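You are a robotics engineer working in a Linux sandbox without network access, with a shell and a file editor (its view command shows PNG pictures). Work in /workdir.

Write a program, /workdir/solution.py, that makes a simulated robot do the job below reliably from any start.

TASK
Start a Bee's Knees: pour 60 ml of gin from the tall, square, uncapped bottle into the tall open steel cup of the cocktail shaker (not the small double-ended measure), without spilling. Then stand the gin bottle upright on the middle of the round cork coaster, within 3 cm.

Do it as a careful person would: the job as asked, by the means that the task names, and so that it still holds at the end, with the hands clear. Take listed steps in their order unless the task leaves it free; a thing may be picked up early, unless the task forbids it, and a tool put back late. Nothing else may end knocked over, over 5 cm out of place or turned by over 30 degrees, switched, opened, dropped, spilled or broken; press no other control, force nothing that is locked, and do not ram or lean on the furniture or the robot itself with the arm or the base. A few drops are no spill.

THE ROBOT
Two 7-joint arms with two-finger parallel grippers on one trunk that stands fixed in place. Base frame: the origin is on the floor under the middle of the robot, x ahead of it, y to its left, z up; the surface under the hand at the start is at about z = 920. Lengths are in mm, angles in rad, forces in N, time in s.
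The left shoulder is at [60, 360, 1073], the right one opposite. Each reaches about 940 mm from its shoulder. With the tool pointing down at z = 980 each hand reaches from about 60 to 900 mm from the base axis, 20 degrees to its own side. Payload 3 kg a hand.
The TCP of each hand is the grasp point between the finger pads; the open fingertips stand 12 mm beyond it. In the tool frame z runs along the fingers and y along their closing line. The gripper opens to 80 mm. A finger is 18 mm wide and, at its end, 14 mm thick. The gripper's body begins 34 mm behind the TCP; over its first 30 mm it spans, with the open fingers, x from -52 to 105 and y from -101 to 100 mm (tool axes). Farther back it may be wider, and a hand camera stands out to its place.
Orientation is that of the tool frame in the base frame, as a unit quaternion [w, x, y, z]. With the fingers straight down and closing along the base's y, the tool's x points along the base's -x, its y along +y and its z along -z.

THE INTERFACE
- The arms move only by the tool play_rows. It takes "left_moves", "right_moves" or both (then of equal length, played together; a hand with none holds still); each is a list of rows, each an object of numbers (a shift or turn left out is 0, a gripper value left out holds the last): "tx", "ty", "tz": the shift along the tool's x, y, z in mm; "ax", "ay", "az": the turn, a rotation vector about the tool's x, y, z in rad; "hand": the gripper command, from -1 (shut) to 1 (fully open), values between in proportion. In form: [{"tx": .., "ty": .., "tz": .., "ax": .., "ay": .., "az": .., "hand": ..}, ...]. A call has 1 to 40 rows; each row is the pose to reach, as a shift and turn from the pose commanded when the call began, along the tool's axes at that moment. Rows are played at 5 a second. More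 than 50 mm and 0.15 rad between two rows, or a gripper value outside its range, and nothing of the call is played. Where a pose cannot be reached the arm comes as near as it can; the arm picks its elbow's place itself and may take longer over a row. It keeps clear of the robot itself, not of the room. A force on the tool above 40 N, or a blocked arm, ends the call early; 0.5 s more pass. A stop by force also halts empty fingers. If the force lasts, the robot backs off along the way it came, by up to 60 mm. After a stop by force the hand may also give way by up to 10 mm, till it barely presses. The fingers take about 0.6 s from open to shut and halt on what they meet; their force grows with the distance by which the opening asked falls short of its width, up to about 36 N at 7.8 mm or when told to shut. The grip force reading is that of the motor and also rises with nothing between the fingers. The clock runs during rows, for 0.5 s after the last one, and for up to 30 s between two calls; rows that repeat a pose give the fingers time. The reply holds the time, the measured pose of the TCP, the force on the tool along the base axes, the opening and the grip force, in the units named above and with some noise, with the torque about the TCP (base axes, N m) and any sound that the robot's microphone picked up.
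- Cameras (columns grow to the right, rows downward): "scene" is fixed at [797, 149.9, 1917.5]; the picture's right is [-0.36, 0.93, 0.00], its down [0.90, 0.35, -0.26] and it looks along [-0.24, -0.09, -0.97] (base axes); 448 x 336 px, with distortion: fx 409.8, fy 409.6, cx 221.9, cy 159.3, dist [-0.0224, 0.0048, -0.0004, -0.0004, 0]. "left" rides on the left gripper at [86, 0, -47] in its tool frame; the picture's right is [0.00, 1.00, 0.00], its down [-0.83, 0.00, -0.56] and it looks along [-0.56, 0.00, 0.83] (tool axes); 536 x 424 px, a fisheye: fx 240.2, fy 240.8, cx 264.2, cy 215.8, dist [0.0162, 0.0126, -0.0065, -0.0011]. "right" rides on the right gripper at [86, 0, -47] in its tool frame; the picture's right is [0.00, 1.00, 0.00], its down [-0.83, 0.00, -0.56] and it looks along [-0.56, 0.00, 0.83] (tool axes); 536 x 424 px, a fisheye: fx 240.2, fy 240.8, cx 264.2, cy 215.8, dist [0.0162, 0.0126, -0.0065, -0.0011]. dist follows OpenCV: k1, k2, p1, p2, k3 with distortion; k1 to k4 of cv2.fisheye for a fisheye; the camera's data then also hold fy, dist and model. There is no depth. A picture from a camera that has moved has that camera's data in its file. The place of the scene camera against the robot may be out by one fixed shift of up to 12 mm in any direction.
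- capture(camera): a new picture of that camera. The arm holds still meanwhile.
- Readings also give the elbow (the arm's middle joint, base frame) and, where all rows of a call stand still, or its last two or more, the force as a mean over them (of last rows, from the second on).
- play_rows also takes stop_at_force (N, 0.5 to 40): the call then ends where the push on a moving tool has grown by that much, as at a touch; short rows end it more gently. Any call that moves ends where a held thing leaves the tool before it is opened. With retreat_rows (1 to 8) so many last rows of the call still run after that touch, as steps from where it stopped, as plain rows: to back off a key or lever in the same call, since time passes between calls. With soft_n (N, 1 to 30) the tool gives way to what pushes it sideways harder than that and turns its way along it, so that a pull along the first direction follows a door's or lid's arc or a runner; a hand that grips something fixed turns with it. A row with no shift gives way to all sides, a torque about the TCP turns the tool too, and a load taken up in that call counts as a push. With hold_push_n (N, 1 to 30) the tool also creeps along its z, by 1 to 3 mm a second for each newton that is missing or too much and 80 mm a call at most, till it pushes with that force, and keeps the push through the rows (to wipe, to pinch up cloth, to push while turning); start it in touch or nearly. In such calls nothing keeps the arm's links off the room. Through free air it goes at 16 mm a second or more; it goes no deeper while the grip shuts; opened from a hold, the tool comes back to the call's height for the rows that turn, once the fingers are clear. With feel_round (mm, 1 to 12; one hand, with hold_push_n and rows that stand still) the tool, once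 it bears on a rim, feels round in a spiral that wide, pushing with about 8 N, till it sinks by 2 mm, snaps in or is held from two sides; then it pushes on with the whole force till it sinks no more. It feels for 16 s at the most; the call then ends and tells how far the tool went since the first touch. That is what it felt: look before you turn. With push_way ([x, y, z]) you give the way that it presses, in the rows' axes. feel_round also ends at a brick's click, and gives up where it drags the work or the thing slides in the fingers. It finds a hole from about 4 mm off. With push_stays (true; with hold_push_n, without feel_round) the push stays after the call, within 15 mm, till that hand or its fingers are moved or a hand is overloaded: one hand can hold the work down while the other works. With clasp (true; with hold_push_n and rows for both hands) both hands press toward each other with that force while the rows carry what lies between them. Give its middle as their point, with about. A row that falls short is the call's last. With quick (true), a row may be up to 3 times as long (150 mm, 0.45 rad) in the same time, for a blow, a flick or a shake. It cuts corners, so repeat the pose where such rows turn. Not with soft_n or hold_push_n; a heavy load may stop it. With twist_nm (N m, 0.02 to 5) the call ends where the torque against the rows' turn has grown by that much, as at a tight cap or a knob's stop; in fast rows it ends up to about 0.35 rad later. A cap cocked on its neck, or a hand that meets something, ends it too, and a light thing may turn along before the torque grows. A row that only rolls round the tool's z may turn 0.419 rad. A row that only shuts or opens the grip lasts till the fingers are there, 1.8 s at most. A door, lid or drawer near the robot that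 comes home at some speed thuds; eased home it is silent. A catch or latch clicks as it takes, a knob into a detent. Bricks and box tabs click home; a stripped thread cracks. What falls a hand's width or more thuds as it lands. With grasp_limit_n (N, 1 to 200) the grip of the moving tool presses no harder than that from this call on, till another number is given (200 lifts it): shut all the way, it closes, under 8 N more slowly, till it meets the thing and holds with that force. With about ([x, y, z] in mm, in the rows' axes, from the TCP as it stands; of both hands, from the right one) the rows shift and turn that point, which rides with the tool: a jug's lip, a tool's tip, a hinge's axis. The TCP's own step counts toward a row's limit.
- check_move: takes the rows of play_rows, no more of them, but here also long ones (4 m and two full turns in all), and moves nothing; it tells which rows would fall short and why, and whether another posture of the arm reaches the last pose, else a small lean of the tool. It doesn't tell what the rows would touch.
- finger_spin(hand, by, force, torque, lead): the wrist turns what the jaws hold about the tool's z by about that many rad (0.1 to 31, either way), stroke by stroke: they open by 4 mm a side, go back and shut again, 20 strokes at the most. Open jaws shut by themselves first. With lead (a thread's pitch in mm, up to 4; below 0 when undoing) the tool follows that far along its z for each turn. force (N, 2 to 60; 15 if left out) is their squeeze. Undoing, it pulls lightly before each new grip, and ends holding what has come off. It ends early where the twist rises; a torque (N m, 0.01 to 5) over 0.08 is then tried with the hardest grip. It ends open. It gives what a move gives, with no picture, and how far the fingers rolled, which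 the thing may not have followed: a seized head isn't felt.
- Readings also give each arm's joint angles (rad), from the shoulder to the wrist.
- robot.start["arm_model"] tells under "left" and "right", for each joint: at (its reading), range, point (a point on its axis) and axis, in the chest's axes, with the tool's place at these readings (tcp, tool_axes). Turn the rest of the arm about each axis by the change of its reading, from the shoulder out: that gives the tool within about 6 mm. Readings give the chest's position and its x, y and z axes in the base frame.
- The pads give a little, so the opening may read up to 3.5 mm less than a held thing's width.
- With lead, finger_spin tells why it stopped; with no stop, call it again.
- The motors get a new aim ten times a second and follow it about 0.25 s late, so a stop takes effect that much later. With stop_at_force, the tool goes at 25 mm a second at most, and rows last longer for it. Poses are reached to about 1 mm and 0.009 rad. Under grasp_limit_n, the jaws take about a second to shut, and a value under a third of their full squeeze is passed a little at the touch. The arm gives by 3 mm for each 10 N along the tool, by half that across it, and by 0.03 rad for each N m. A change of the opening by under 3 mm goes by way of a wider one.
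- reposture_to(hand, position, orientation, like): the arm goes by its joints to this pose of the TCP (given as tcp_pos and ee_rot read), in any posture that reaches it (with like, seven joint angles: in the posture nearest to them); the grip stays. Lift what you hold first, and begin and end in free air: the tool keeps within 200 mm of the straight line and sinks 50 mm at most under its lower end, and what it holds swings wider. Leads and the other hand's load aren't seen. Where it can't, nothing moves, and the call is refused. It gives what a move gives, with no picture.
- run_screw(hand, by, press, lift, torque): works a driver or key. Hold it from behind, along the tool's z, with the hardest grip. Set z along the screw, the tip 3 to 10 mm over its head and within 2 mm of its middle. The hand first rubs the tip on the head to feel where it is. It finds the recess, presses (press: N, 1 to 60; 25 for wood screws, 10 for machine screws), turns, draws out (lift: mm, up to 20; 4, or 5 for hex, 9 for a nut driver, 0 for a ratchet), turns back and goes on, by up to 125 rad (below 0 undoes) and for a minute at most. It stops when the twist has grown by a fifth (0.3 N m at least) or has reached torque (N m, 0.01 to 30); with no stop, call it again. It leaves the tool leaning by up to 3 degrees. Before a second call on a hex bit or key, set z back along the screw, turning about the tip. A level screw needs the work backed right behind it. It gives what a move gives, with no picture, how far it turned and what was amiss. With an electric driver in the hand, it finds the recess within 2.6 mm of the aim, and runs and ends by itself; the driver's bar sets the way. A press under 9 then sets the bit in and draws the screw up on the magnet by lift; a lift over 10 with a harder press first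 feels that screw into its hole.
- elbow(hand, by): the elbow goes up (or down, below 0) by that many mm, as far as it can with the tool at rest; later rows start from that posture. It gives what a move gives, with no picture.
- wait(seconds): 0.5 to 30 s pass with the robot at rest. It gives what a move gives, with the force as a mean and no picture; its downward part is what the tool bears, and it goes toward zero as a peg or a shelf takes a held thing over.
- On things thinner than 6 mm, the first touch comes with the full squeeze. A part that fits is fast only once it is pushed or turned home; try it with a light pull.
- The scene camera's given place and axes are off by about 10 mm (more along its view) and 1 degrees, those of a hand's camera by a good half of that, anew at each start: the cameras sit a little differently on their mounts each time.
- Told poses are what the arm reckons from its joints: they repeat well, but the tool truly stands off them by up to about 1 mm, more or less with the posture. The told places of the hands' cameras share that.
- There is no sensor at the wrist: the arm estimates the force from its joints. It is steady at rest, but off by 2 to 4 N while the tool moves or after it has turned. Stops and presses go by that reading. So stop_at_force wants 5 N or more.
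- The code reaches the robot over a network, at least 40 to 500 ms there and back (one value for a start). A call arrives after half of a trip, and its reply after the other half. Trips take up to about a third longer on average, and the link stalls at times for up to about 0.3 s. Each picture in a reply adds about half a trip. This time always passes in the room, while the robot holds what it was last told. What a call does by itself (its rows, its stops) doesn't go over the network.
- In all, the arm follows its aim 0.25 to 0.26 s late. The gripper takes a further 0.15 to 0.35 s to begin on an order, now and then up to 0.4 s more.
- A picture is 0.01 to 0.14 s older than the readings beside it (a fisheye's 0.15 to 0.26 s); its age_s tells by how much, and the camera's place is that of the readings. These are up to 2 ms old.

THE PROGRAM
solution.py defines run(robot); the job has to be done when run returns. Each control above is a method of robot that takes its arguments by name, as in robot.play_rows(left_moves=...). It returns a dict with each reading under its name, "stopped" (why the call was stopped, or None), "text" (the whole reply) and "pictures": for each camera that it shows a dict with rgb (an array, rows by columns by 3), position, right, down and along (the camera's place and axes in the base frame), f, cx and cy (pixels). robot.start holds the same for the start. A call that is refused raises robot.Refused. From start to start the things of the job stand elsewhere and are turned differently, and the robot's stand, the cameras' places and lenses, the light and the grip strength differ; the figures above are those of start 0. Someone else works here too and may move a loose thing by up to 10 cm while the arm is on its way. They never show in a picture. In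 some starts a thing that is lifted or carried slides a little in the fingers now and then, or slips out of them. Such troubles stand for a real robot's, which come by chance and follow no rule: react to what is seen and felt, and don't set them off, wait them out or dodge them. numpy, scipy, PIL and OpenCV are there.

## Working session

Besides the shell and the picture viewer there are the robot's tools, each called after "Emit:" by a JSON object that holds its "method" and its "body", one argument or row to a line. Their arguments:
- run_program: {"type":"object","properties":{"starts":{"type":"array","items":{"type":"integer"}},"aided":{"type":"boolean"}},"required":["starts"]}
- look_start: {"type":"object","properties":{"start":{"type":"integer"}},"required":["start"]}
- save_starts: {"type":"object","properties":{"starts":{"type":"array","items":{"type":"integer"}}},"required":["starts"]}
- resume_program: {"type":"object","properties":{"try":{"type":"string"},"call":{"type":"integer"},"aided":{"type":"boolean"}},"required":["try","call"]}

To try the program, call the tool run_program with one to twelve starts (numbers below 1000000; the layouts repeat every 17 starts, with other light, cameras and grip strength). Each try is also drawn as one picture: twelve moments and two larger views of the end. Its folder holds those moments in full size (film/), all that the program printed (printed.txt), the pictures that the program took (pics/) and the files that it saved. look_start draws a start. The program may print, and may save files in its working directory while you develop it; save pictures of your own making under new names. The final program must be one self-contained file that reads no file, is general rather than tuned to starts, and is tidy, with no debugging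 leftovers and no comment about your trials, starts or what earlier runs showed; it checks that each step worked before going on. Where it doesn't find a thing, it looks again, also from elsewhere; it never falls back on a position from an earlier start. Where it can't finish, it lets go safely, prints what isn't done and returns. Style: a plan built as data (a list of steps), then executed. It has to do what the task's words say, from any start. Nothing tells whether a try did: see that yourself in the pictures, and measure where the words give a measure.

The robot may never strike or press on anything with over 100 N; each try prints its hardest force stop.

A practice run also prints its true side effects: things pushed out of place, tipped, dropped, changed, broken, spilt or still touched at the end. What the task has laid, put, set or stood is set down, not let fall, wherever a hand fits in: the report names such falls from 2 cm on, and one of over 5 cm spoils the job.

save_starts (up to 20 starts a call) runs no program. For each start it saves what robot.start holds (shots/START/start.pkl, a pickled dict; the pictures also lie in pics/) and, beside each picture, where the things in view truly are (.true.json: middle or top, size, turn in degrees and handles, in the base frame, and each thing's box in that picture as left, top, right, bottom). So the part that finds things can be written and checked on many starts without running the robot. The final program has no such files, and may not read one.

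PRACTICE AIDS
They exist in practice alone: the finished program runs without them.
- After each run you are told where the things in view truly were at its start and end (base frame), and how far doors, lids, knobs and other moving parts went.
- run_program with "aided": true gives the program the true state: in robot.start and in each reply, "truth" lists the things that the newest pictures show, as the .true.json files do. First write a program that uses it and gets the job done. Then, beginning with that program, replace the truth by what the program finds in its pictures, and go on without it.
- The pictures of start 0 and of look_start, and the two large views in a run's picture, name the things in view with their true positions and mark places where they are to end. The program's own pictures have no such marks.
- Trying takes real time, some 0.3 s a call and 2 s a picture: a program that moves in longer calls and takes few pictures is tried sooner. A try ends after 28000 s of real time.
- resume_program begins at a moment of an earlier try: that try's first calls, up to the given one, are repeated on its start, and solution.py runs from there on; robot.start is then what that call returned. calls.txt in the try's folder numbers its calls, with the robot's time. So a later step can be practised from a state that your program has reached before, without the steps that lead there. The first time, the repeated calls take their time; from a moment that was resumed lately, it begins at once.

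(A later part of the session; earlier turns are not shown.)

```bash
cd /workdir; cat src/b_arm.py
```

```text
# ---------------------------------------------------------------- the arm's model

# Balls that cover the links, as (link, x, y, z, radius) from the shoulder with all joints
# at zero; y counts toward the robot's middle.
LINK_BALLS = np.array([
    (2, 0, 0, 110, 62), (2, 0, 0, 200, 62), (3, 40, 40, 270, 58), (3, 82, 55, 316, 58),
    (4, 82, -55, 316, 58), (4, 25, -30, 375, 60), (5, 0, 0, 440, 60), (5, 0, 20, 500, 58),
    (5, 0, 72, 570, 40), (5, 0, 85, 635, 42), (5, 0, 80, 700, 54), (6, 0, 5, 700, 50),
    (6, -88, 0, 660, 50), (6, -88, 0, 720, 48), (6, -88, 0, 780, 46)], float)
# Balls that cover the gripper with its camera, as (x, y, z, radius) in the tool frame.
HAND_BALLS = np.array([
    (-5, -68, -62, 42), (-5, 68, -62, 42), (-10, -22, -65, 43), (-10, 22, -65, 43),
    (86, 0, -52, 25), (55, 0, -110, 35), (0, -52, -8, 20), (0, 52, -8, 20)], float)
# Balls that cover the held bottle, likewise.
BOTTLE_BALLS = np.array(
    [(height - GRIP_HEIGHT, 0, GRIP_SHORT, radius)
     for height, radius in [(60, 46), (110, 46), (160, 46), (200, 42), (250, 18), (290, 15)]]
    + [(12 - GRIP_HEIGHT, y, GRIP_SHORT + z, 14) for y in (-26, 26) for z in (-26, 26)])
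STRETCHED_ELBOW = 0.47
WRIST_BEHIND = 207.0


def axis_turns(axis, angles):
    """Rotation matrices about one unit axis, by many angles."""
    cross = np.cross(np.eye(3), axis)
    angles = angles[:, None, None]
    return np.eye(3) + np.sin(angles) * cross + (1 - np.cos(angles)) * (cross @ cross)


class ArmModel:
    """Kinematics and shape of one arm. Postures come as arrays of n by 7 angles."""

    def __init__(self, model, chest):
        self.points = np.array(model["point"]) + chest
        self.axes = np.array(model["axis"]) / norm(model["axis"])[:, None]
        self.tcp = np.array(model["tcp"]) + chest
        self.tool = Rotation.from_matrix(np.array(model["tool_axes"]).T).as_matrix()
        tcp, tool, points, axes, _ = self.forward(-np.array([model["at"]]))
        self.tcp, self.tool, self.points, self.axes = tcp[0], tool[0], points[0], axes[0]
        self.low, self.high = np.array(model["range"]).T
        self.low[3] = STRETCHED_ELBOW
        self.shoulder = self.points[0]
        self.side = np.sign(self.shoulder[1])
        self.link_balls = self.shoulder + LINK_BALLS[:, 1:4] * [1, -self.side, 1]

    def forward(self, q):
        """The TCP, the tool's axes, the joints' points and axes, and the links' motions."""
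        spin, shift = np.tile(np.eye(3), (len(q), 1, 1)), np.zeros((len(q), 3))
        points, axes, links = [], [], []
        for point, axis, angles in zip(self.points, self.axes, q.T):
            points.append(spin @ point + shift)
            axes.append(spin @ axis)
            spin = spin @ axis_turns(axis, angles)
            shift = points[-1] - spin @ point
            links.append((spin, shift))
        return (spin @ self.tcp + shift, spin @ self.tool,
                np.stack(points, 1), np.stack(axes, 1), links)

    def pose(self, q):
        tcp, tool, *_ = self.forward(np.array([q]))
        return tcp[0], tool[0]

    def _converge(self, q, residual, rounds):
        """Damped least squares on residual(tcp, tool), which gives errors and their rows."""
        q = q.copy()
        live = np.arange(len(q))
        for _ in range(rounds):
            if not len(live):
                break
            tcp, tool, points, axes, _ = self.forward(q[live])
            error, rows = residual(tcp, tool, live)
            jacobian = np.concatenate([np.cross(axes, tcp[:, None] - points) / 300, axes], 2)
            off = norm(error) > 3e-4
            live, error, jacobian = live[off], error[off], jacobian[off][:, :, rows]
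            gram = jacobian.transpose(0, 2, 1) @ jacobian + 1e-3 * np.eye(len(rows))
            step = (jacobian @ np.linalg.solve(gram, error[..., None]))[..., 0]
            step /= np.maximum(1, np.abs(step).max(1, initial=0) / 0.4)[:, None]
            q[live] = np.clip(q[live] + step, self.low + 0.03, self.high - 0.03)
        return q, ~np.isin(np.arange(len(q)), live)

    def solve(self, q, tcps, tools, rounds=12):
        """The postures nearest to q that reach these poses, and which of them do."""
        def residual(tcp, tool, live):
            twist = rotvec_of(tools[live] @ tool.transpose(0, 2, 1))
            return np.hstack([(tcps[live] - tcp) / 300, twist]), [0, 1, 2, 3, 4, 5]
        return self._converge(q, residual, rounds)

    def hold_upright(self, q, heights):
        """The postures nearest to q with the camera on top and the TCP at these heights."""
        def residual(tcp, tool, live):
            lean = np.cross(tool[:, :, 0], UP)
            lean *= (np.arccos(np.clip(tool[:, 2, 0], -1, 1)) / (norm(lean) + 1e-9))[:, None]
            return np.column_stack([(heights[live] - tcp[:, 2]) / 300, lean[:, :2]]), [2, 3, 4]
        return self._converge(q, residual, 20)

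    def balls(self, q, loaded):
        """Middles and radii of the balls that cover the arm, the hand and its load."""
        tcp, tool, _, _, links = self.forward(q)
        middles = [links[int(link) - 1][0] @ ball + links[int(link) - 1][1]
                   for link, ball in zip(LINK_BALLS[:, 0], self.link_balls)]
        riding = np.vstack([HAND_BALLS, BOTTLE_BALLS]) if loaded else HAND_BALLS
        middles += [tcp + tool @ ball[:3] for ball in riding]
        return np.stack(middles, 1), np.r_[LINK_BALLS[:, 4], riding[:, 3]]

    def raised(self, tcps, tools, rise):
        """Where a lift ends, which curves toward the shoulder if the arm is stretched."""
        inward = (self.shoulder - tcps + WRIST_BEHIND * tools[..., 2]) * [1, 1, 0]
        height = tcps[..., 2] + rise + 88 - self.shoulder[2]
        reach = np.sqrt(np.maximum(660 ** 2 - height ** 2, 0))
        return tcps + rise * UP + inward * np.clip(1 - reach / norm(inward), 0, None)[..., None]

    def joint_room(self, q):
        return np.minimum(q - self.low, self.high - q).min(1)


# ---------------------------------------------------------------- planning

ALL_HEADINGS = np.radians(np.arange(-180, 180, 12))
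MAST = (-160.0, 0.0, 40.0, 2000.0)
FIRST_WRIST_BALL, FIRST_HAND_BALL = 8, len(LINK_BALLS)
FIRST_BOTTLE_BALL = len(LINK_BALLS) + len(HAND_BALLS)


def post_gaps(middles, radii, posts):
    """The least gap of each posture's balls to upright posts (x, y, radius, top z)."""
    posts = np.reshape(posts, (-1, 4))
    aside = np.hypot(middles[..., 0, None] - posts[:, 0],
                     middles[..., 1, None] - posts[:, 1]) - posts[:, 2]
    above = middles[..., 2, None] - posts[:, 3]
    gaps = np.hypot(np.maximum(aside, 0), np.maximum(above, 0)) - radii[:, None]
    return gaps.min((1, 2), initial=1e3)


def ball_gaps(middles, radii, other_middles, other_radii):
    gaps = norm(middles[:, :, None] - other_middles[:, None]) - other_radii
    return (gaps.min(2) - radii).min(1)


@dataclass
class Stations:
    """Ways to do one piece of work, each with the postures that belong to it."""
    heading: np.ndarray
    roll: np.ndarray        # the sense in which the wrist turns to pour
    at: np.ndarray
    lifted: np.ndarray      # with the bottle, over the place
    back: np.ndarray        # without it, backed off
    hover: np.ndarray       # over that
    cost: np.ndarray

    @classmethod
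    def only(cls, q):
        """The one station at which the arm stands, with the bottle lifted."""
        return cls(np.zeros(1), np.zeros(1), *[q[None]] * 4, np.zeros(1))

    def __getitem__(self, index):
        return Stations(**{name: value[index] for name, value in vars(self).items()})

    def __len__(self):
        return len(self.cost)


class Planner:
    """Plans one arm's postures among the things on the counter and the resting arm."""

    def __init__(self, arm, other_balls, clutter, cup=None):
        self.arm, self.other, self.clutter, self.cup = arm, other_balls, list(clutter), cup
        self.cup_posts = [] if cup is None else [(*cup, CUP_RADIUS, COUNTER_Z + CUP_HEIGHT)]
        self.body = [MAST, (*arm.shoulder[:2] * [1, -1], 120.0, arm.shoulder[2] + 70)]
        self.column = (*arm.shoulder[:2], 105.0, arm.shoulder[2] + 60)
        self.random = np.random.default_rng(0)

    def gap(self, q, loaded, posts=(), arm_posts=(), pouring=False):
        """Free room round each posture; arm_posts count for the links alone."""
        middles, radii = self.arm.balls(q, loaded)

        def part(start, stop):
            return middles[:, start:stop], radii[start:stop]

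        things = np.minimum.reduce([
            post_gaps(middles, radii, self.clutter + list(posts)),
            post_gaps(*part(0, FIRST_HAND_BALL if pouring else None), self.cup_posts),
            post_gaps(*part(0, FIRST_HAND_BALL), arm_posts),
            (middles[..., 2] - radii)[:, :FIRST_BOTTLE_BALL].min(1) - COUNTER_Z - 40])
        robot = np.minimum.reduce([
            post_gaps(middles, radii, self.body),
            post_gaps(*part(FIRST_WRIST_BALL, None), self.column),
            ball_gaps(*part(FIRST_WRIST_BALL, FIRST_HAND_BALL), *part(0, 2)),
            ball_gaps(*part(FIRST_HAND_BALL, None), *part(0, FIRST_WRIST_BALL)) - 25,
            ball_gaps(middles, radii, self.other[0][:, ::2], self.other[1][::2]) - 40])
        return np.minimum(things, 2 * robot + 10)

    def _postures(self, tcps, tools, tries):
        """Distinct postures that reach these poses, with the index of the pose of each."""
        index = np.repeat(np.arange(len(tcps)), tries)
        wrists = norm(tcps - WRIST_BEHIND * tools[:, :, 2] - self.arm.shoulder)
        index = index[wrists[index] < 810]
        seeds = self.random.uniform(self.arm.low, self.arm.high, (len(index), 7))
        q, good = self.arm.solve(seeds, tcps[index], tools[index], 45)
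        q, index = q[good], index[good]
        _, first = np.unique(np.column_stack([index, np.round(q / 0.15)]), axis=0,
                             return_index=True)
        return q[first], index[first]

    def _cost(self, q, **gap_arguments):
        """How tight each posture is: 0 with room to spare, infinite with too little."""
        gap, room = self.gap(q, **gap_arguments), self.arm.joint_room(q)
        cost = 8 * np.clip(1 - gap / 45, 0, None) ** 2 + 6 * np.clip(1 - room / 0.3, 0, None) ** 2
        return np.where((gap > 6) & (room > 0.06), cost, np.inf)

    def _slide(self, q, shifts, spin=0.0, **gap_arguments):
        """Follows shifts of the tool and a spin about the vertical: last postures and cost."""
        tcps, tools, *_ = self.arm.forward(q)
        cost = self._cost(q, **gap_arguments)
        for count, shift in enumerate(shifts, 1):
            onward, good = self.arm.solve(q, tcps + shift,
                                          turn(UP * spin * count / len(shifts)) @ tools)
            good &= np.abs(onward - q).max(1) < 0.45
            q = onward
            cost = np.where(good, np.maximum(cost, self._cost(q, **gap_arguments)), np.inf)
        return q, cost

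    def _lift(self, q, rise, **gap_arguments):
        tcps, tools, *_ = self.arm.forward(q)
        shift = self.arm.raised(tcps, tools, rise) - tcps
        return self._slide(q, [shift * [share ** 2, share ** 2, share]
                               for share in (0.2, 0.4, 0.6, 0.8, 1)], **gap_arguments)

    def _withdraw(self, q, headings, xy, rise):
        """Follows the empty hand back from the bottle and up: both postures and the cost."""
        back, cost = self._slide(q, [-share * STAND_OFF * way(headings) for share in (0.5, 1)],
                                 loaded=False, arm_posts=bottle_posts(xy))
        hover, cost_up = self._lift(back, rise, loaded=False, arm_posts=bottle_posts(xy))
        return back, hover, np.maximum(cost, cost_up)

    @staticmethod
    def _rank(**fields):
        stations = Stations(**fields)
        return stations[np.argsort(stations.cost)[:min(400, np.isfinite(stations.cost).sum())]]

    def stands(self, xy, floor, headings=ALL_HEADINGS):
        """Ways to take up, or set down, the bottle with its foot at this place and height."""
        tcps = over(xy, floor + GRIP_HEIGHT) - GRIP_SHORT * way(headings)
        q, index = self._postures(tcps, level_tool(headings), min(150, 750 // len(headings)))
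        headings = headings[index]
        lifted, cost = self._lift(q, CARRY_LIFT - floor, loaded=True)
        back, hover, cost_back = self._withdraw(q, headings, xy, HOVER_LIFT)
        return self._rank(heading=headings, roll=0 * headings, at=q, lifted=lifted, back=back,
                          hover=hover, cost=np.maximum(cost, cost_back))

    def pours(self, can_stand):
        """Ways to hold the bottle beside the cup so that a roll of the wrist pours into it."""
        headings = np.tile(ALL_HEADINGS, 2)
        rolls = np.repeat([-1.0, 1.0], len(ALL_HEADINGS))
        tcps = np.array([pour_place(self.cup, heading, roll, GRIP_HEIGHT, GRIP_SHORT)
                         for heading, roll in zip(headings, rolls)])
        q, index = self._postures(tcps, level_tool(headings), 24)
        lifted, cost = self._lift(q, COUNTER_Z + GRIP_HEIGHT + CARRY_LIFT - tcps[0, 2],
                                  loaded=True)
        for tilt in np.radians([25, 45, 65, 89]):
            rolled = q + np.outer(rolls[index] * tilt, self.wrist_roll())
            cost = np.maximum(cost, self._cost(rolled, loaded=True, pouring=True))
        cost += np.array([0 if can_stand(tcp[:2]) else 8 for tcp in tcps])[index]
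        return self._rank(heading=headings[index], roll=rolls[index], at=q, lifted=lifted,
                          back=q, hover=lifted, cost=cost)

    def spins(self, xy, floor, spin):
        """Ways to take the bottle by its neck and spin it by this much where it stands."""
        tcps = np.tile(over(xy, floor + NECK_HEIGHT), (len(ALL_HEADINGS), 1))
        q, index = self._postures(tcps, level_tool(ALL_HEADINGS) @ turn([0, -NECK_DIP, 0]), 10)
        headings = ALL_HEADINGS[index]
        rise = GRIP_HEIGHT + HOVER_LIFT - NECK_HEIGHT
        back, hover, cost_in = self._withdraw(q, headings, xy, rise)
        end, cost = self._slide(q, np.zeros((6, 3)), spin, loaded=False)
        *_, cost_out = self._withdraw(end, headings + spin, xy, rise)
        return self._rank(heading=headings, roll=0 * headings, at=q, lifted=end, back=back,
                          hover=hover, cost=np.maximum.reduce([cost_in, cost, cost_out]))

    def wrist_roll(self):
        """The change of the joints that rolls the tool by one rad about its z."""
        return np.r_[np.zeros(6), np.sign(self.arm.axes[6] @ self.arm.tool[:, 2])]

    def carry(self, start, goal):
        """Postures from start to goal that keep the bottle upright and high, or None."""
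        count = int(np.abs(goal - start).max() / 0.06) + 2
        heights = np.linspace(self.arm.pose(start)[0][2], self.arm.pose(goal)[0][2], count)
        path, good = self.arm.hold_upright(np.linspace(start, goal, count), heights)
        if not good.all() or np.abs(np.diff(path, axis=0)).max() > 0.25:
            return None
        return path if self.gap(path, True).min() > 4 else None

    def chain(self, legs):
        """The cheapest stations, one of each leg, that carries can join, and their cost."""
        if not all(len(leg) for leg in legs):
            return None, np.inf
        links = [0.25 * norm(a.lifted[:, None] - b.lifted) ** 2 for a, b in zip(legs, legs[1:])]
        for _ in range(60):
            total, came_from = legs[0].cost, []
            for link, leg in zip(links, legs[1:]):
                came_from.append((total[:, None] + link).argmin(0))
                total = (total[:, None] + link).min(0) + leg.cost
            if not np.isfinite(total.min()):
                break
            picks = [total.argmin()]
            for earlier in reversed(came_from):
                picks.insert(0, earlier[picks[0]])
            chosen = [leg[pick] for leg, pick in zip(legs, picks)]
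            broken = [k for k in range(len(links))
                      if self.carry(chosen[k].lifted, chosen[k + 1].lifted) is None]
            if not broken:
                return chosen, total.min()
            for k in broken:
                alike = [norm(legs[j].lifted - chosen[j].lifted) < 0.5 for j in (k, k + 1)]
                links[k][np.ix_(*alike)] = np.inf
        return None, np.inf

    def travel(self, start, goal, posts):
        """Postures from start to goal for the empty hand, well off everything, or None."""
        ends = np.array([start, goal])
        end_gaps = self.gap(ends, False, posts)
        end_gaps -= 0.2 * np.abs(end_gaps) + 2

        def line(a, b):
            return np.linspace(a, b, int(np.abs(b - a).max() / 0.05) + 2)

        def free(a, b):
            path = line(a, b)
            from_ends = np.abs(path[:, None] - ends).max(2)
            wanted = np.minimum(45, (end_gaps + 30 * from_ends).min(1))
            return (self.gap(path, False, posts) >= wanted).all()

        trees = [[(start, None)], [(goal, None)]]
        corners = [start, goal] if free(start, goal) else None
        for attempt in range(1500):
            if corners:
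                break
            grown, facing = trees[attempt % 2], trees[1 - attempt % 2]
            aim = self.random.uniform(self.arm.low + 0.1, self.arm.high - 0.1)
            near = min(grown, key=lambda node: norm(node[0] - aim))
            new = near[0] + (aim - near[0]) * min(1, 0.8 / norm(aim - near[0]))
            if not free(near[0], new):
                continue
            grown.append((new, near))
            mate = min(facing, key=lambda node: norm(node[0] - new))
            if free(new, mate[0]):
                halves = [list(lineage(grown[-1])), list(lineage(mate))]
                corners = halves[attempt % 2][::-1] + halves[1 - attempt % 2]
        if not corners:
            return None
        route, here = [start], 0
        while here < len(corners) - 1:
            here = next(k for k in range(len(corners) - 1, here, -1)
                        if k == here + 1 or free(corners[here], corners[k]))
            route.append(corners[here])
        return np.vstack([line(a, b) for a, b in zip(route, route[1:])])


def lineage(node):
    while node:
        yield node[0]
        node = node[1]


def bottle_posts(xy):
    return [(xy[0], xy[1], 48.0, COUNTER_Z + 235), (xy[0], xy[1], 18.0, COUNTER_Z + BOTTLE_HEIGHT)]


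def pour_place(cup, heading, roll, grip_height, mouth_ahead):
    """Where the TCP stands so that the tilted bottle's lip is over the cup."""
    tool = level_tool(heading) @ turn([0, 0, roll * POUR_TILT])
    lip = np.array([BOTTLE_HEIGHT - grip_height + 6, roll * 12.0, mouth_ahead])
    return over(cup, CUP_HEIGHT + LIP_OVER_RIM) - tool @ lip
```

```bash
cd /workdir; sed -n 1,130p src/c1_view.py; cat dev/env.py dev/lg2.py dev/sl2.py; cat dev/mock.py; ls runs
```

```text
# ---------------------------------------------------------------- pictures

CAMERA_IN_TOOL = np.array([86.0, 0.0, -47.0])
CAMERA_AXES_IN_TOOL = np.array([[0, -0.827, -0.562], [1, 0, 0], [0, -0.562, 0.827]])
# The outline of an open finger's white side, which faces the camera, in the tool frame.
FINGER_OUTLINE = np.array([(9.5, 48.8, -4.5), (9.5, 48.8, 10), (9.5, 54, 10), (9.5, 54, -4.5),
                           (9.5, 66, -21.5), (9.5, 66, -28.5)])
AS_TOLD = np.zeros(6)
WORK_AREA = ((100.0, 1180.0), (-675.0, 675.0))
BOTTLE_AREA = ((180.0, 1100.0), (-520.0, 520.0))


def blur(image, sigma):
    return cv2.GaussianBlur(image, (0, 0), sigma)


def lookup(image, pixels):
    """The image's values at these pixels (an array of any shape by 2), zero outside it."""
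    flat = pixels.reshape(-1, 2).astype(np.float32)
    padded = np.zeros(((len(flat) // 1024 + 1) * 1024, 2), np.float32)
    padded[:len(flat)] = flat
    values = cv2.remap(image, padded.reshape(-1, 1024, 2), None, cv2.INTER_LINEAR)
    return values.reshape(len(padded), -1)[:len(flat)].reshape(pixels.shape[:-1] + image.shape[2:])


def lattice(*values):
    """All combinations of these values, one in each row."""
    return np.stack(np.meshgrid(*values, indexing="ij"), -1).reshape(-1, len(values))


def climb(score, start, steps, halvings):
    """The top of score (a function of many rows at once) near start, and its height."""
    moves = lattice(*[(0, -step, step) if step else (0,) for step in steps])
    best = np.array(start, float)
    for _ in range(12 + 3 * halvings):
        scores = score(best + moves)
        best = best + moves[scores.argmax()]
        if scores.argmax() == 0:
            if not halvings:
                break
            moves, halvings = moves / 2, halvings - 1
    return best, scores.max()


def counter_grid(step, height=0.0, area=WORK_AREA):
    x, y = np.meshgrid(np.arange(*area[0], step), np.arange(*area[1], step), indexing="ij")
    return np.stack([x, y, np.full_like(x, COUNTER_Z + height)], -1)


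def edge_field(tones):
    """For each pixel, the doubled angle of the gradient as a vector, near 1 long at an edge."""
    du = cv2.Scharr(tones, cv2.CV_32F, 1, 0, scale=1 / 32)
    dv = cv2.Scharr(tones, cv2.CV_32F, 0, 1, scale=1 / 32)
    uu, vv, uv = (cv2.transform(a * b, np.full((1, 3), 1 / 3))
                  for a, b in ((du, du), (dv, dv), (du, dv)))
    energy = uu + vv
    return np.dstack([uu - vv, 2 * uv]) / (energy + 0.7 * blur(energy, 3) + 0.006)[..., None]


class View:
    """A picture with its camera. A mount is the camera's true turn and shift off the told."""

    def __init__(self, camera, picture, mount=AS_TOLD, in_the_way=(), fingers_in_the_way=True):
        self.camera, self.picture = camera, picture
        self.in_the_way, self.fingers_in_the_way = in_the_way, fingers_in_the_way
        self.fisheye = picture["model"] == "fisheye"
        self.told_axes = np.column_stack([picture[key] for key in ("right", "down", "along")])
        self.rgb = np.asarray(picture["rgb"], np.float32)
        self.tones = np.sqrt(self.rgb + 4)
        self.remount(mount)

    def remount(self, mount):
        self.mount = mount
        self.axes = self.told_axes @ turn(mount[:3])
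        self.position = self.picture["position"] + self.told_axes @ mount[3:]
        self._open, self._edges = None, {}

    def project(self, points):
        lens, k = self.picture, self.picture["dist"]
        x, y, z = np.moveaxis((points - self.position) @ self.axes, -1, 0)
        if self.fisheye:
            radius = np.hypot(x, y) + 1e-9
            angle = np.minimum(np.arctan2(radius, z), 1.5)
            scale = angle * np.polyval([*k[::-1], 1], angle ** 2) / radius
            u, v = x * scale, y * scale
        else:
            a, b = x / np.maximum(z, 1), y / np.maximum(z, 1)
            r2 = a * a + b * b
            scale = np.polyval([k[4], k[1], k[0], 1], np.minimum(r2, 1))
            u = a * scale + 2 * k[2] * a * b + k[3] * (r2 + 2 * a * a)
            v = b * scale + 2 * k[3] * a * b + k[2] * (r2 + 2 * b * b)
        return np.stack([lens["f"] * u + lens["cx"], lens["fy"] * v + lens["cy"]], -1)

    def rays(self, pixels):
        """Unit rays through these pixels, in the camera's axes."""
        lens, k = self.picture, self.picture["dist"]
        flat = (pixels - [lens["cx"], lens["cy"]]) / [lens["f"], lens["fy"]]
        bent = norm(flat)[..., None] + 1e-9
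        terms = [*k[::-1], 1] if self.fisheye else [k[4], k[1], k[0], 1]
        radius = bent
        for _ in range(6):
            radius = bent / np.polyval(terms, np.minimum(radius, 1.4) ** 2)
        angle = radius if self.fisheye else np.arctan(radius)
        return np.concatenate([flat / bent * np.sin(angle), np.cos(angle)], -1)

    @property
    def open(self):
        """1 where the picture shows the room, 0 at its border and on the robot."""
        if self._open is None:
            mask = np.zeros(self.rgb.shape[:2], bool)
            mask[3:-3, 3:-3] = True
            rays = self.rays(np.indices(mask.shape, np.float32)[::-1].transpose(1, 2, 0))
            for middle, radius in self.in_the_way:
                toward = (middle - self.position) @ self.axes
                mask &= rays @ toward < np.sqrt(max(toward @ toward - radius ** 2, 0))
            if self.fisheye:
                mask &= rays[..., 2] > np.cos(1.08)
                rays = rays @ (CAMERA_AXES_IN_TOOL @ turn(self.mount[:3])).T
                eye = CAMERA_IN_TOOL + CAMERA_AXES_IN_TOOL @ self.mount[3:]
                rays /= np.maximum(-rays[..., :1], 1e-3)
                mask &= (eye + (eye[0] - 25) * rays)[..., 2] > -31
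                for x in (-10, 12) if self.fingers_in_the_way else ():
                    _, y, z = np.moveaxis(eye + (eye[0] - x) * rays, -1, 0)
                    mask &= (z > 16) | (np.abs(y) < 35) | (np.abs(y) > np.minimum(78, 68 - z))
            self._open = mask.astype(np.float32)
        return self._open

    def sees(self, points):
        return lookup(self.open, self.project(points))

import glob,pickle,time,sys,os
import vis
from mont import mont
from PIL import Image
for f in sorted(glob.glob('/workdir/src/*.py')): exec(compile(open(f).read(),f,'exec'))
np.set_printoptions(linewidth=200,suppress=True,precision=2)
def loadv(f,mounts=None):
    cam=f.split('_')[-1][:-4]; v=View(cam,vis.load(f),mounts[cam] if mounts else np.zeros(6)); v.file=f; return v
def survey(run,cal=True):
    views=[loadv(f) for f in sorted(glob.glob(run+'/pics/*.png'))][:12]
    views=[v for v in views if not v.file.endswith('000_scene.png')]
    if cal:
        f='/workdir/dev/cache_'+os.path.basename(run)+'.pkl'
        if not os.path.exists(f): pickle.dump(calibrate(views),open(f,'wb'))
        m=pickle.load(open(f,'rb'))
        for v in views: v.remount(m[v.camera])
    return views
def startof(run): return int(run.rstrip('/').split('start')[-1])
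def u8(a): return np.clip(a,0,255).astype(np.uint8)
from base import qmat
class Run:
    def __init__(s,name):
        s.dir=name if '/' in name else '/workdir/runs/'+name; s.name=os.path.basename(s.dir); s.log=pickle.load(open(s.dir+'/log.pkl','rb')); s.pics=[]; R={}; T={}
        files=sorted(f for f in glob.glob(s.dir+'/pics/*.png') if '/000_' not in f); k=0
        for i,(n,kw,r) in enumerate(s.log):
            R={**R,**r}; T={**T,**{t['name']:t for t in r.get('truth') or []}}
            if n=='capture':
                assert files[k].endswith(kw['camera']+'.png')
                s.pics.append(dict(i=i,file=files[k],tag=kw.get('tag'),cam=kw['camera'],R=R,T=T)); k+=1
        f='/workdir/dev/cache_'+s.name+'.pkl'; s.mounts=None
        if not os.path.exists(f): pickle.dump(calibrate(s.views('survey')[:9]),open(f,'wb'))
        s.mounts,s.spots=pickle.load(open(f,'rb'))
        h=[p['cam'] for p in s.pics if p['tag'] in('in','shut')]; s.hand=h[0] if h else None
    def views(s,tag,cam=None):
        out=[]
        for p in s.pics:
            if p['tag'] in tag.split() and cam in (None,p['cam']):
                v=loadv(p['file'],s.mounts); v.T=p['T']; v.R=p['R']; v.i=p['i']; v.tag=p['tag']; out.append(v)
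                if v.camera!='scene': v.tcp=np.array(v.R[v.camera+'_tcp_pos']); v.tool=qmat(v.R[v.camera+'_ee_rot'])
        return out
def runs(*pats): return [Run(d) for p in pats for d in sorted(glob.glob('/workdir/runs/'+p+'*'))]
def draw(v,pts,scale=1,col=(255,0,0),im=None,gain=1.):
    if im is None: im=cv2.resize(u8(v.rgb*gain),None,fx=scale,fy=scale,interpolation=cv2.INTER_CUBIC)
    for p in ((v.project(np.reshape(pts,(-1,3)))+.5)*scale-.5).round().astype(int):
        if 0<=p[0]<im.shape[1] and 0<=p[1]<im.shape[0]: im[p[1],p[0]]=col
    return im

_S=pickle.load(open('/workdir/shots/0/start.pkl','rb'))
MODELS={n:ArmModel(_S['arm_model'][n],np.array(_S['chest position'])) for n in ('left','right')}
def hide(v,holder):
    balls=[]
    for n,m in MODELS.items():
        c,r=m.balls(np.array([v.R[n+'_joint angles']]),n==holder)
        balls+=list(zip(c[0],r))[FIRST_BOTTLE_BALL if n==v.camera else 0:]
    v.in_the_way=balls; v.remount(v.mount); return v
class Run2:
    """A run of the whole program."""
    def __init__(s,name):
        s.dir=name if '/' in name else glob.glob('/workdir/runs/'+name+'*')[0]; s.name=os.path.basename(s.dir); s.log=pickle.load(open(s.dir+'/log.pkl','rb')); s.pics=[]; R={}; T={}
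        s.mounts,s.spots,s.clutter=pickle.load(open(s.dir+'/cal.pkl','rb'))
        files=sorted(f for f in glob.glob(s.dir+'/pics/*.png') if '/000_' not in f); k=0
        for i,(n,kw,r) in enumerate(s.log):
            R={**R,**r}; T={**T,**{t['name']:t for t in r.get('truth') or []}}
            if n=='capture' and k<len(files):
                assert files[k].endswith(kw['camera']+'.png')
                s.pics.append(dict(i=i,file=files[k],cam=kw['camera'],R=R,T=T)); k+=1
        s.lines=[l.split(None,3) for l in open(s.dir+('/notes.txt' if os.path.exists(s.dir+'/notes.txt') else '/printed.txt')) if l[:1].isdigit()]
    def at(s,tag): return [int(l[0]) for l in s.lines if l[2]==tag]
    def last(s,i,n=1):
        out=[]
        for p in [p for p in s.pics if p['i']<=i][-n:]:
            v=loadv(p['file'],s.mounts); v.T=p['T']; v.R=p['R']; v.i=p['i']; out.append(v)
            if v.camera!='scene':
                v.tcp,v.tool=tool_of(v)
                if 'gin bottle' in v.T: v.true=(np.array(v.T['gin bottle']['centre'])-v.tcp)@v.tool-[152,0,0]
        return out
def runs2(*pats): return [Run2(d) for p in pats for d in sorted(glob.glob('/workdir/runs/'+p+'*'))]
from env import *
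r=Run2(sys.argv[1]); h=sys.argv[2]
for span in sys.argv[3:]:
    a,b=map(int,span.split('-'))
    for i in range(a,b+1):
        n,kw,R=r.log[i]
        if h+'_tcp_pos' in R:
            t=np.array(R[h+'_tcp_pos']); M=qmat(R[h+'_ee_rot'])
            print(i,n[:6],'%.0f'%R['time'],t.round(),'hd%.0f tl%.0f'%(np.degrees(np.arctan2(M[1,2],M[0,2])),np.degrees(np.arccos(min(1,M[2,0])))),'F',np.round(R[h+'_force']),R[h+'_width'],np.round(R[h+'_joint angles'],2),'STOP' if R.get('stopped') else '')
        for l in r.lines:
            if int(l[0])==i: print('     ',l[2],l[3][:100].strip() if len(l)>3 else '')
from env import *
for r in runs2(*sys.argv[1:]):
    o=[]; last=None; T={}; t0=0; Rr={}
    for i,(n,kw,R) in enumerate(r.log):
        Rr={**Rr,**R}; new={t['name']:t for t in R.get('truth') or []}
        for h in ('left','right'):
            m=kw.get(h+'_moves')
            if m and m[0].get('hand')==-1: H=h; last=None; t0=R['time']; o.append('\n  [%d shut F%.0f w%.0f]'%(i,R[h+'_grip_force'],R[h+'_width']))
            if m and m[0].get('hand')==1: t0=0
        if t0 and 'gin bottle' in new:
            t=np.array(Rr[H+'_tcp_pos']); M=qmat(Rr[H+'_ee_rot']); s=(np.array(new['gin bottle']['centre'])-t)@M-[152,0,0]
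            if last is None: last=s; o.append('g%.0f'%-s[0])
            if norm(s-last)>2.5: o.append('%d:%s+%.0fs z%.0f g%.0f,%.0f,%.0f w%.1f;'%(i,n[:4],Rr['time']-t0,t[2]-920,-s[0],s[1],s[2],Rr[H+'_width'])); last=s
    print(r.name,*o)
"""Kinematic stand-in for the robot, to exercise the job's control flow."""
import env
from env import *
exec(open('/workdir/dev/shim.py').read())
class Refused(Exception): pass
class Mock:
    Refused=Refused
    def __init__(s,n,move=None,seed=0,slide=0):
        S=pickle.load(open(f'/workdir/shots/{n}/start.pkl','rb')); T=vis.truths(n); s.start=S; s.rng=np.random.default_rng(seed+100*n)
        s.q={h:np.array(S[h+'_joint angles']) for h in MODELS}; s.w={h:80. for h in MODELS}; b=T['gin bottle']
        s.foot=over(b['centre'],0); s.R=turn(np.radians(b['yaw'])*UP); s.P={CUP:np.array(T['cocktail shaker']['centre'][:2]),COASTER:np.array(T['coaster']['centre'][:2])}
        s.cl=clutter(b['centre'][0]); s.held=None; s.level=186.; s.move=move; s.mingap=(1e3,); s.calls=0; s.slide=slide; s.x0=min(300,s.P[COASTER][0]-70,s.P[CUP][0]-70) if n!=8 else 500
    def shove(s):
        old=s.foot[:2] if s.move=='bottle' else s.P[CUP if s.move=='cup' else COASTER]
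        O=np.vstack([s.cl[:,:3]]+[np.r_[p,50] for p in (s.foot[:2],*s.P.values()) if norm(p-old)>1])
        for _ in range(200):
            new=old+s.rng.uniform(50,100)*way(s.rng.uniform(0,7))[:2]
            if (norm(O[:,:2]-new)-O[:,2]).min()>65 and s.x0+50<new[0]<985: break
        print('MOVE',new.round(),end=' | '); old[:]=new; s.move=None
    def set(s,h,q):
        s.q[h]=q; tcp,tool=MODELS[h].pose(q)
        if s.held and s.held[0]==h: s.foot=tcp+tool@s.held[1]; s.R=tool@s.held[2]
        c,r=MODELS[h].balls(q[None],bool(s.held and s.held[0]==h and s.w[h]>60)); g=post_gaps(c,r,s.cl)[0]
        if tool[2,0]>.85 or not s.held: g=min(g,post_gaps(c,r,CUP.post(s.P[CUP]))[0])
        if not s.held: g=min(g,post_gaps(c[:,:FIRST_HAND_BALL],r[:FIRST_HAND_BALL],bottle_posts(s.foot))[0])
        s.mingap=min(s.mingap,(round(float(g)),s.calls))
        if s.move and s.calls>29 and (s.move=='bottle' or s.held and (s.move=='cup' or s.level<175)):
            if norm(tcp[:2]-(s.foot[:2] if s.move=='bottle' else s.P[CUP if s.move=='cup' else COASTER]))<300: s.shove()
    def reply(s,stopped=None):
        s.calls+=1; r={'stopped':stopped}
        for h,m in MODELS.items():
            t,R=m.pose(s.q[h]); r.update({h+'_joint angles':s.q[h],h+'_tcp_pos':t,h+'_ee_rot':np.roll(Rotation.from_matrix(R).as_quat(),1),h+'_width':s.w[h],h+'_grip_force':30,h+'_mean force':[0,0,-13.*bool(s.held)]})
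        return r
    def wait(s,seconds): return s.reply()
    def reposture_to(s,hand,like,**k):
        for q in np.linspace(s.q[hand],like,5): s.set(hand,q)
        if s.held and s.held[0]==hand and s.rng.random()<s.slide: s.held[1][0]-=7
        return s.reply()
    def play_rows(s,stop_at_force=None,**k):
        (key,rows),=k.items(); h=key[:-6]; m=MODELS[h]; t0,R0=m.pose(s.q[h]); assert 0<len(rows)<=40; last=np.zeros(6)
        for row in rows:
            v=np.array([row.get(x,0) for x in ROW_KEYS],float)
            if norm((v-last)[:3])>50 or norm((v-last)[3:])>.15: raise Refused('long row')
            last=v; q,ok=m.solve(s.q[h][None],(t0+R0@v[:3])[None],(R0@turn(v[3:]))[None],30); s.set(h,q[0]); t,R=m.pose(q[0])
            floor=920+6*(norm(s.foot[:2]-s.P[COASTER])<60)
            if s.held and s.held[0]==h and s.foot[2]<floor-.5:
                s.set(h,m.solve(q,(t+(floor-s.foot[2])*UP)[None],R[None])[0][0]); return s.reply('force')
            if row.get('hand')==1:
                if s.held and s.foot[2]>floor+8: print('  DROP',s.foot)
                s.w[h]=80.; s.held=None
            if row.get('hand')==-1 and not s.held:
                if norm((t-s.foot)[:2])>20: s.w[h]=0.
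                else: s.w[h]=75. if t[2]<1150 else 28.; s.held=(h,(s.foot-t)@R,R.T@s.R)
        if list(rows[0])==['az']:
            n=len(rows)-4; a=np.degrees(np.arccos(R0[2,0])+abs(rows[1]['az']))
            for _ in range(2*n-1): s.level-=.22*max(0,a-79.4-(186-s.level)*4.75/48)**2/4.75
            mouth=t0+R0@turn([0,0,rows[1]['az']])@(s.held[1]+[304,0,0])
            if norm(mouth[:2]-s.P[CUP])>20: print('  SPILL')
        return s.reply()
def go(n,verbose=(),**k):
    m=Mock(n,**k)
    def bar(self,views,spots):
        self.views=[]; self.bottle=np.r_[m.foot[:2],np.arctan2(m.R[1,0],m.R[0,0])+m.rng.normal(0,.03)]; self.places={k:p.copy() for k,p in m.P.items()}; self.clutter=list(m.cl)
        self.ground=np.array([[m.x0,-600],[1050,-600],[1050,600],[m.x0,600]],np.float32)
    Bar.__init__=bar; env.View=lambda *a,**k:type('V',(),dict(remount=lambda s,m:0,camera='left'))(); Link.picture=lambda s,c:0
    env.calibrate=lambda v:({'left':0,'right':0},0); env.refine_bottle=lambda v,p,f:np.r_[m.foot[:2],p[2]+(np.arctan2(m.R[1,0],m.R[0,0])-p[2]+np.pi/4)%(np.pi/2)-np.pi/4]
    env.bottle_support=lambda v,p,floor,sigma:.3*np.exp(-norm(p[:,:2]-m.foot[:2])**2/50); Kind.search=lambda s,v,p:(m.P[COASTER if s is COASTER else CUP].copy(),.5)
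    env.find_seat=lambda v:(m.held[1].copy(),.2); env.find_level=lambda v,s,lo,hi:m.level
    env.print=lambda *a: (not a[0].isupper() or a[0] in verbose) and a[0][:4]!='Done' and print(*[np.round(x,1) if not isinstance(x,str) else x for x in a],end=' | ')
    t=time.time(); print(n,end=' '); run(m); print('   ml %.0f off %.0f'%((186-m.level)*4.75,norm(m.foot[:2]-m.P[COASTER])),'gap',m.mingap,'calls',m.calls,'%.0fs'%(time.time()-t))
if __name__=='__main__':
    for n in map(int,sys.argv[2:]) if sys.argv[2:] else range(17): go(n,**eval('dict(%s)'%sys.argv[1]))
002_start7
003_start16
004_start13
005_start17
005_start18
005_start19
005_start20
005_start21
005_start23
005_start25
005_start27
006_start11
006_start14
006_start5
006_start7
008_start35
009_start34
009_start36
009_start37
009_start38
009_start39
009_start40
009_start41
009_start42
009_start43
009_start44
009_start45
009_start46
010_start39
011_start39
012_start39
013_start51
013_start63
014_start51
014_start63
015_start38
015_start40
015_start51
015_start52
015_start53
015_start59
015_start61
015_start64
015_start66
015_start67
```

```bash
cd /workdir/dev; python sl2.py 015 014 013; cat ../runs/015_start59/notes.txt; cat ../runs/015_start67/notes.txt
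```

```text
015_start38 
  [54 shut F27 w75] g140 58:play+7s z340 g143,1,9 w74.8; 67:repo+23s z185 g148,0,9 w74.8; 77:play+38s z185 g151,0,9 w75.1; 98:repo+68s z186 g159,-0,9 w75.1; 103:repo+76s z186 g164,0,9 w74.8; 
  [169 shut F27 w75] g140 170:play+2s z156 g152,0,9 w74.8; 
  [176 shut F27 w75] g140 177:play+2s z162 g162,-0,7 w74.8; 
  [183 shut F27 w75] g140 
  [273 shut F27 w75] g140 299:repo+52s z340 g145,-0,10 w74.8; 
  [366 shut F26 w75] g140 370:play+7s z340 g146,-0,9 w74.8; 
  [460 shut F27 w75] g140 461:play+2s z158 g158,-0,7 w74.8; 
  [467 shut F27 w75] g140 468:play+2s z156 g151,0,6 w74.8; 
  [474 shut F26 w75] g140 479:repo+9s z340 g144,-1,5 w74.8; 
  [567 shut F26 w75] g141 571:play+7s z340 g146,-0,8 w74.8; 572:repo+9s z340 g150,-0,9 w74.5; 591:repo+36s z340 g158,0,9 w74.5; 593:repo+54s z340 g165,0,8 w74.8; 
  [660 shut F27 w75] g140 661:play+2s z157 g142,0,9 w74.8; 672:play+22s z184 g147,-0,9 w74.8;
015_start40 
  [53 shut F24 w75] g140 76:repo+44s z185 g147,0,10 w75.1; 103:repo+90s z185 g150,1,11 w74.9; 118:play+118s z174 g158,-0,10 w74.9; 139:play+154s z340 g165,-0,10 w74.6; 140:repo+168s z340 g171,0,9 w74.6; 
  [204 shut F24 w75] g141
015_start51 
  [53 shut F21 w31] g260 55:play+6s z280 g264,-0,53 w30.4; 
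  [116 shut F20 w75] g141 117:play+2s z161 g161,0,8 w74.9; 
  [123 shut F21 w75] g140 127:play+8s z341 g147,0,7 w74.9; 140:wait+30s z186 g150,-0,8 w74.9; 145:repo+38s z187 g155,0,8 w76.3; 153:repo+48s z186 g158,-0,7 w74.9; 
  [160 shut F21 w75] g141 174:repo+19s z186 g144,0,6 w75.2; 175:play+22s z186 g149,0,7 w75.9; 185:repo+36s z186 g152,-0,6 w75.2; 
  [200 shut F21 w75] g140 237:repo+54s z340 g150,0,9 w74.9; 244:play+67s z174 g156,0,8 w74.9;
015_start52 
  [56 shut F30 w75] g140
015_start53 
  [54 shut F43 w31] g260 
  [115 shut F43 w75] g141
015_start59 
  [53 shut F28 w30] g260 
  [116 shut F28 w75] g139 120:play+6s z208 g208,3,7 w80.0; 121:play+7s z206 g206,2,9 w78.4; 122:play+8s z199 g199,3,10 w78.4; 123:play+9s z196 g196,3,9 w78.4; 124:play+10s z194 g194,3,10 w78.4; 
  [185 shut F29 w31] g260 187:play+4s z282 g267,1,50 w30.1; 
  [249 shut F28 w75] g140 253:play+8s z339 g191,-0,10 w74.6; 261:play+22s z202 g202,-0,11 w74.2;
015_start61 
  [53 shut F27 w31] g259 
  [119 shut F28 w75] g140 124:repo+11s z339 g143,-1,10 w74.9; 152:repo+62s z186 g150,0,11 w75.1; 172:wait+96s z186 g152,-1,10 w74.9; 175:repo+104s z340 g164,-1,10 w74.6; 176:repo+106s z340 g167,-1,10 w74.6;
015_start64 
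  [54 shut F22 w75] g140 89:repo+50s z185 g143,-0,8 w75.1;
015_start66 
  [52 shut F33 w31] g259 
  [113 shut F33 w75] g140
015_start67 
  [55 shut F44 w30] g260 
  [115 shut F44 w75] g139 119:play+7s z341 g144,-0,9 w74.9; 127:play+17s z295 g147,0,9 w74.9; 
  [264 shut F44 w75] g139 276:play+20s z255 g146,0,10 w74.9; 
  [414 shut F44 w75] g140 415:play+2s z157 g157,0,7 w74.9; 
  [421 shut F44 w75] g140 422:play+2s z160 g160,-0,7 w74.9; 
  [428 shut F44 w75] g140 441:repo+24s z186 g147,-0,8 w74.9; 462:play+52s z186 g150,-0,8 w74.9; 472:repo+65s z186 g153,0,8 w74.9; 473:play+67s z186 g157,0,8 w74.5; 483:play+80s z339 g159,-0,8 w74.5; 516:play+141s z274 g162,0,9 w74.5;
014_start51 
  [53 shut F21 w31] g260 55:play+6s z279 g265,0,52 w30.4;
014_start63 
  [53 shut F38 w75] g141 
  [163 shut F38 w75] g139
013_start51
013_start63
38 53s BAR [ 837.8  -158.4     1.01] [ 672. -200.] [600.5 251.5] 19 err [ 0.8  1.6 -1.2]
38 53s SPIN right [  0.   -39.84] inf
45 81s SEE 3 [-0.5 -0.5  0. ] 0.16
48 86s SEE 1 [ 0.5 -0.5  0. ] 0.18
51 90s SEE 1 [ 0. -1.  0.] 0.22
51 90s REFINED [ 837.2  -159.2     1.04] err [0.2 0.8 0.5]
53 96s NECK 30.4
99 167s BAR [ 838.2  -161.2     0.34] [ 671.5 -200.5] [600.5 251.5] 13 err [0.2 0.8 0.7]
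99 167s TAKE left 289.72 [ 2.88 12.38]
99 167s REFUSED [-0.43 -0.23 -0.21  1.17  0.24  2.18 -1.46] [-0.02 -0.07 -0.21  1.38  0.88  1.67 -0.46]
107 189s SEE 3 [ 0. -1.  0.] 0.19
110 198s SEE 1 [ 0.5 -2.   0. ] 0.21
113 206s SEE 1 [-0.5 -0.5  0. ] 0.25
113 206s REFINED [ 837.8  -161.6     0.34] err [-0.2  0.4  0.7]
119 216s SEAT [-138.1    0.3    9.4] 0.26 74.9 27.7 true [-139.57    0.58    8.99]
120 218s Could not pour the gin into the shaker's cup: the left hand did not arrive: stopped in row 5 (left hand): the force on the tool passed its limit at 40 N (the readings are from after the stop); the commanded pose is now the measured one.
122 220s TOUCH 61.3
123 222s TOUCH 58.3
124 223s TOUCH 55.4
125 224s TOUCH 54.9
168 287s BAR [ 819.   -152.      0.06] [ 672.  -200.5] [600.5 251.5] 17 err [1.  1.  0.3]
168 287s SPIN left [-36.   14.7] inf
177 314s SEE 3 [ 0. -1.  0.] 0.19
180 320s SEE 1 [-1.5 -0.5  0. ] 0.19
183 324s SEE 1 [-1. -1.  0.] 0.17
183 324s REFINED [ 818.2  -152.4     0.04] err [ 0.2  0.6 -0.8]
185 331s NECK 31.0
232 401s BAR [ 813.   -150.2     0.27] [ 672.5 -201. ] [600.5 251.5] 20 err [1.  0.8 0.6]
232 401s TAKE left 285.57 [ 3.73 13.23]
232 401s REFUSED [-0.4  -0.23 -0.23  1.17  0.24  2.18 -1.45] [ 0.18 -0.06 -0.44  1.39  0.88  1.75 -0.46]
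240 426s SEE 3 [ 1.5 -0.5  0. ] 0.16
243 435s SEE 1 [-0.5 -1.5  0. ] 0.24
246 442s SEE 1 [-0.5 -1.   0. ] 0.28
246 442s REFINED [ 812.4  -150.8     0.28] err [0.4 0.2 1.1]
252 453s SEAT [-139.     0.3   10.3] 0.25 74.9 28.4 true [-140.37   -0.34    9.63]
253 456s POUR AT -72.0 1.0 0.6 [ 0.71  1.12 -0.56  0.78  2.25  0.96  1.29]
258 459s AGAIN shaker's cup [0. 0.] 0.29
260 462s SEAT [-189.9    0.3    9.4] 0.23 74.6 27.6 true [-190.91   -0.54   10.21]
261 471s Could not pour the gin into the shaker's cup: the left hand did not arrive: stopped in row 12 (left hand): the force on the tool changed by as much as was asked; the commanded pose now lies on the row's line, as far along as the tool got.
263 474s TOUCH 12.2
264 475s TOUCH 12.2
307 538s BAR [ 787.4  -162.      0.32] [ 672.  -200.5] [600.5 251.5] 15 err [0.4 1.  0.4]
307 538s Could not take the bottle: no hand can take the bottle as it stands.
346 608s BAR [ 787.6  -161.8     0.34] [ 672.5 -200.5] [600.5 251.5] 16 err [0.6 1.2 1.3]
346 608s Could not take the bottle: no hand can take the bottle as it stands.
384 678s BAR [ 787.4  -162.      0.33] [ 672.  -200.5] [600.5 251.5] 17 err [0.4 1.  0.9]
384 678s Could not take the bottle: no hand can take the bottle as it stands.
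422 746s BAR [ 787.6  -162.2     0.32] [ 672. -201.] [600.5 251.5] 16 err [0.6 0.8 0.4]
422 746s Could not take the bottle: no hand can take the bottle as it stands.
460 814s BAR [ 787.6  -161.6     0.33] [ 673. -201.] [600.5 251.5] 16 err [0.6 1.4 0.7]
460 814s Could not take the bottle: no hand can take the bottle as it stands.
462 832s Not done, with 0 ml poured: take the bottle; pour the gin into the shaker's cup; change the grip if the coaster needs another; stand the bottle on the coaster; see that it stands there
38 53s BAR [719.2  -88.6   -0.13] [846.5 189.5] [ 717.5 -219.5] 21 err [ 0.2 -0.6  0.3]
38 53s SPIN left [-72.   -28.28] 7.48
47 88s SEE 3 [0.5 1.5 0. ] 0.18
50 93s SEE 1 [0. 1. 0.] 0.12
53 97s SEE 1 [-0.5  1.5  0. ] 0.16
53 97s REFINED [718.8  -87.4   -0.12] err [-0.2  0.6  0.9]
55 104s NECK 30.4
100 171s BAR [720.2  -87.2    0.95] [846. 189.] [ 717.5 -219.5] 17 err [ 0.2 -1.2  0.3]
100 171s TAKE right 324.27 [ 2.31 10.43]
106 192s SEE 3 [1.5 0.5 0. ] 0.21
109 199s SEE 1 [0.5 0.5 0. ] 0.22
112 206s SEE 1 [0.5 0.  0. ] 0.22
112 206s REFINED [720.4  -87.     0.94] err [ 0.4 -1.  -0. ]
118 215s SEAT [-138.2    0.2    9.4] 0.3 74.9 43.7 true [-139.59   -0.36    8.27]
119 220s POUR AT -36.0 -1.0 0.39 [ 0.45  0.86  0.57  1.25 -2.    1.66 -1.16]
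124 223s AGAIN shaker's cup [ 1.5 -0.5] 0.18
126 225s SEAT [-143.2    0.2   10.2] 0.3 74.9 44.3 true [-143.53   -0.24    8.73]
127 230s Could not pour the gin into the shaker's cup: the right hand did not arrive: stopped in row 4 (right hand): the force on the tool changed by as much as was asked; the commanded pose now lies on the row's line, as far along as the tool got.
130 239s TOUCH 4.9
131 240s TOUCH 5.2
173 300s Could not look over the bar: the shaker's cup was not found.
211 362s Could not look over the bar: the shaker's cup was not found.
249 424s BAR [693.2    3.6    0.97] [848.5 190. ] [ 717.5 -219.5] 19 err [0.2 0.6 1.4]
249 424s TAKE right 325.42 [ 2.49 10.62]
255 448s SEE 3 [1.5 0.5 0. ] 0.23
258 455s SEE 1 [ 1.  -0.5  0. ] 0.2
261 462s SEE 1 [ 1.  -0.5  0. ] 0.21
261 462s REFINED [693.4    3.4    0.97] err [0.4 0.4 1.7]
267 472s SEAT [-138.1    0.4    9.5] 0.29 75.2 43.9 true [-139.2     0.34    8.21]
268 476s POUR AT -36.0 -1.0 0.39 [ 0.46  0.87  0.55  1.23 -1.99  1.65 -1.16]
273 479s AGAIN shaker's cup [-2.  -1.5] 0.23
275 481s SEAT [-138.3    0.3    9.5] 0.3 75.2 43.7 true [-139.69   -0.32    9.13]
276 488s Could not pour the gin into the shaker's cup: the right hand did not arrive: stopped in row 7 (right hand): the force on the tool changed by as much as was asked; the commanded pose now lies on the row's line, as far along as the tool got.
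279 496s TOUCH 7.8
280 497s TOUCH 7.9
323 556s Could not look over the bar: the shaker's cup was not found.
361 620s Could not look over the bar: the shaker's cup was not found.
399 683s BAR [724.2   33.     1.02] [848.5 190. ] [ 717.5 -219.5] 18 err [-0.8  0.   4.7]
399 683s TAKE right 328.72 [ 2.95 11.08]
405 707s SEE 3 [ 1. -1.  0.] 0.22
408 715s SEE 1 [ 3.  -0.5  0. ] 0.18
411 723s SEE 1 [1.5 0.  0. ] 0.22
411 723s REFINED [724.8   32.8    0.98] err [-0.2 -0.2  2.3]
417 733s SEAT [-156.    -0.3    8.2] 0.28 74.9 44.1 true [-156.69    0.13    7.27]
418 735s TOUCH 0.6
424 744s SEAT [-158.6    0.     7.7] 0.27 74.9 43.8 true [-159.88   -0.48    6.9 ]
425 745s TOUCH 1.3
431 754s SEAT [-139.     0.5    8.3] 0.28 74.9 44.7 true [-139.78   -0.03    7.26]
432 757s POUR AT -36.0 -1.0 0.39 [ 1.04  0.83 -0.4   1.22 -1.39  1.29 -1.13]
437 760s AGAIN shaker's cup [-0.5 -0.5] 0.21
439 762s SEAT [-139.     0.4    8.4] 0.3 74.9 43.6 true [-140.19   -0.23    6.74]
449 781s SEAT [-147.     0.3   10.1] 0.24 74.9 44.1 true [-147.6    -0.2     8.12]
449 781s READ 185.5 0.18 0.1
449 781s LEVEL 186.8 0.0 0 79.2
449 781s RIM [-2. -3.] 0.52
460 796s SEAT [-147.2    0.2   10. ] 0.24 74.9 44.3 true [-148.      0.43    7.59]
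460 796s READ 176.2 0.19 0.03
460 796s LEVEL 177.8 42.75 [83.43  6.  ] 78.91
460 796s RIM [-1.5 -3. ] 0.53
471 811s SEAT [-150.1    0.4   10.2] 0.26 74.9 43.2 true [-150.      0.14    8.  ]
471 811s READ 173.4 0.13 0.06
471 811s LEVEL 175.1 55.58 [82.2  6. ] 78.88
471 811s RIM [-1.5 -3. ] 0.53
482 825s SEAT [-156.3    0.3   10.7] 0.27 74.9 43.4 true [-156.19   -0.6     8.47]
482 825s READ 171.8 0.15 0.07
482 825s LEVEL 173.4 63.65 [82.09  3.  ] 78.37
488 833s AGAIN coaster [-1.  0.] 0.62
490 835s SEAT [-159.8    0.3   11.3] 0.24 74.5 43.3 true [-159.4     0.34    8.19]
495 844s AGAIN coaster [ 23.5 115. ] 0.19
510 867s AGAIN2 coaster [ 24.5 123. ] 0.09
510 867s Could not stand the bottle on the coaster: the coaster is no longer seen.
515 887s SEAT [-159.3    0.1   11.4] 0.24 74.5 43.2 true [-159.73    0.09    8.2 ]
516 891s Could not clear the hand: the right hand did not arrive: stopped in row 6 (right hand): the force on the tool changed by as much as was asked; the commanded pose now lies on the row's line, as far along as the tool got.
516 891s Not done, with 64 ml poured: stand the bottle on the coaster; see that it stands there
```

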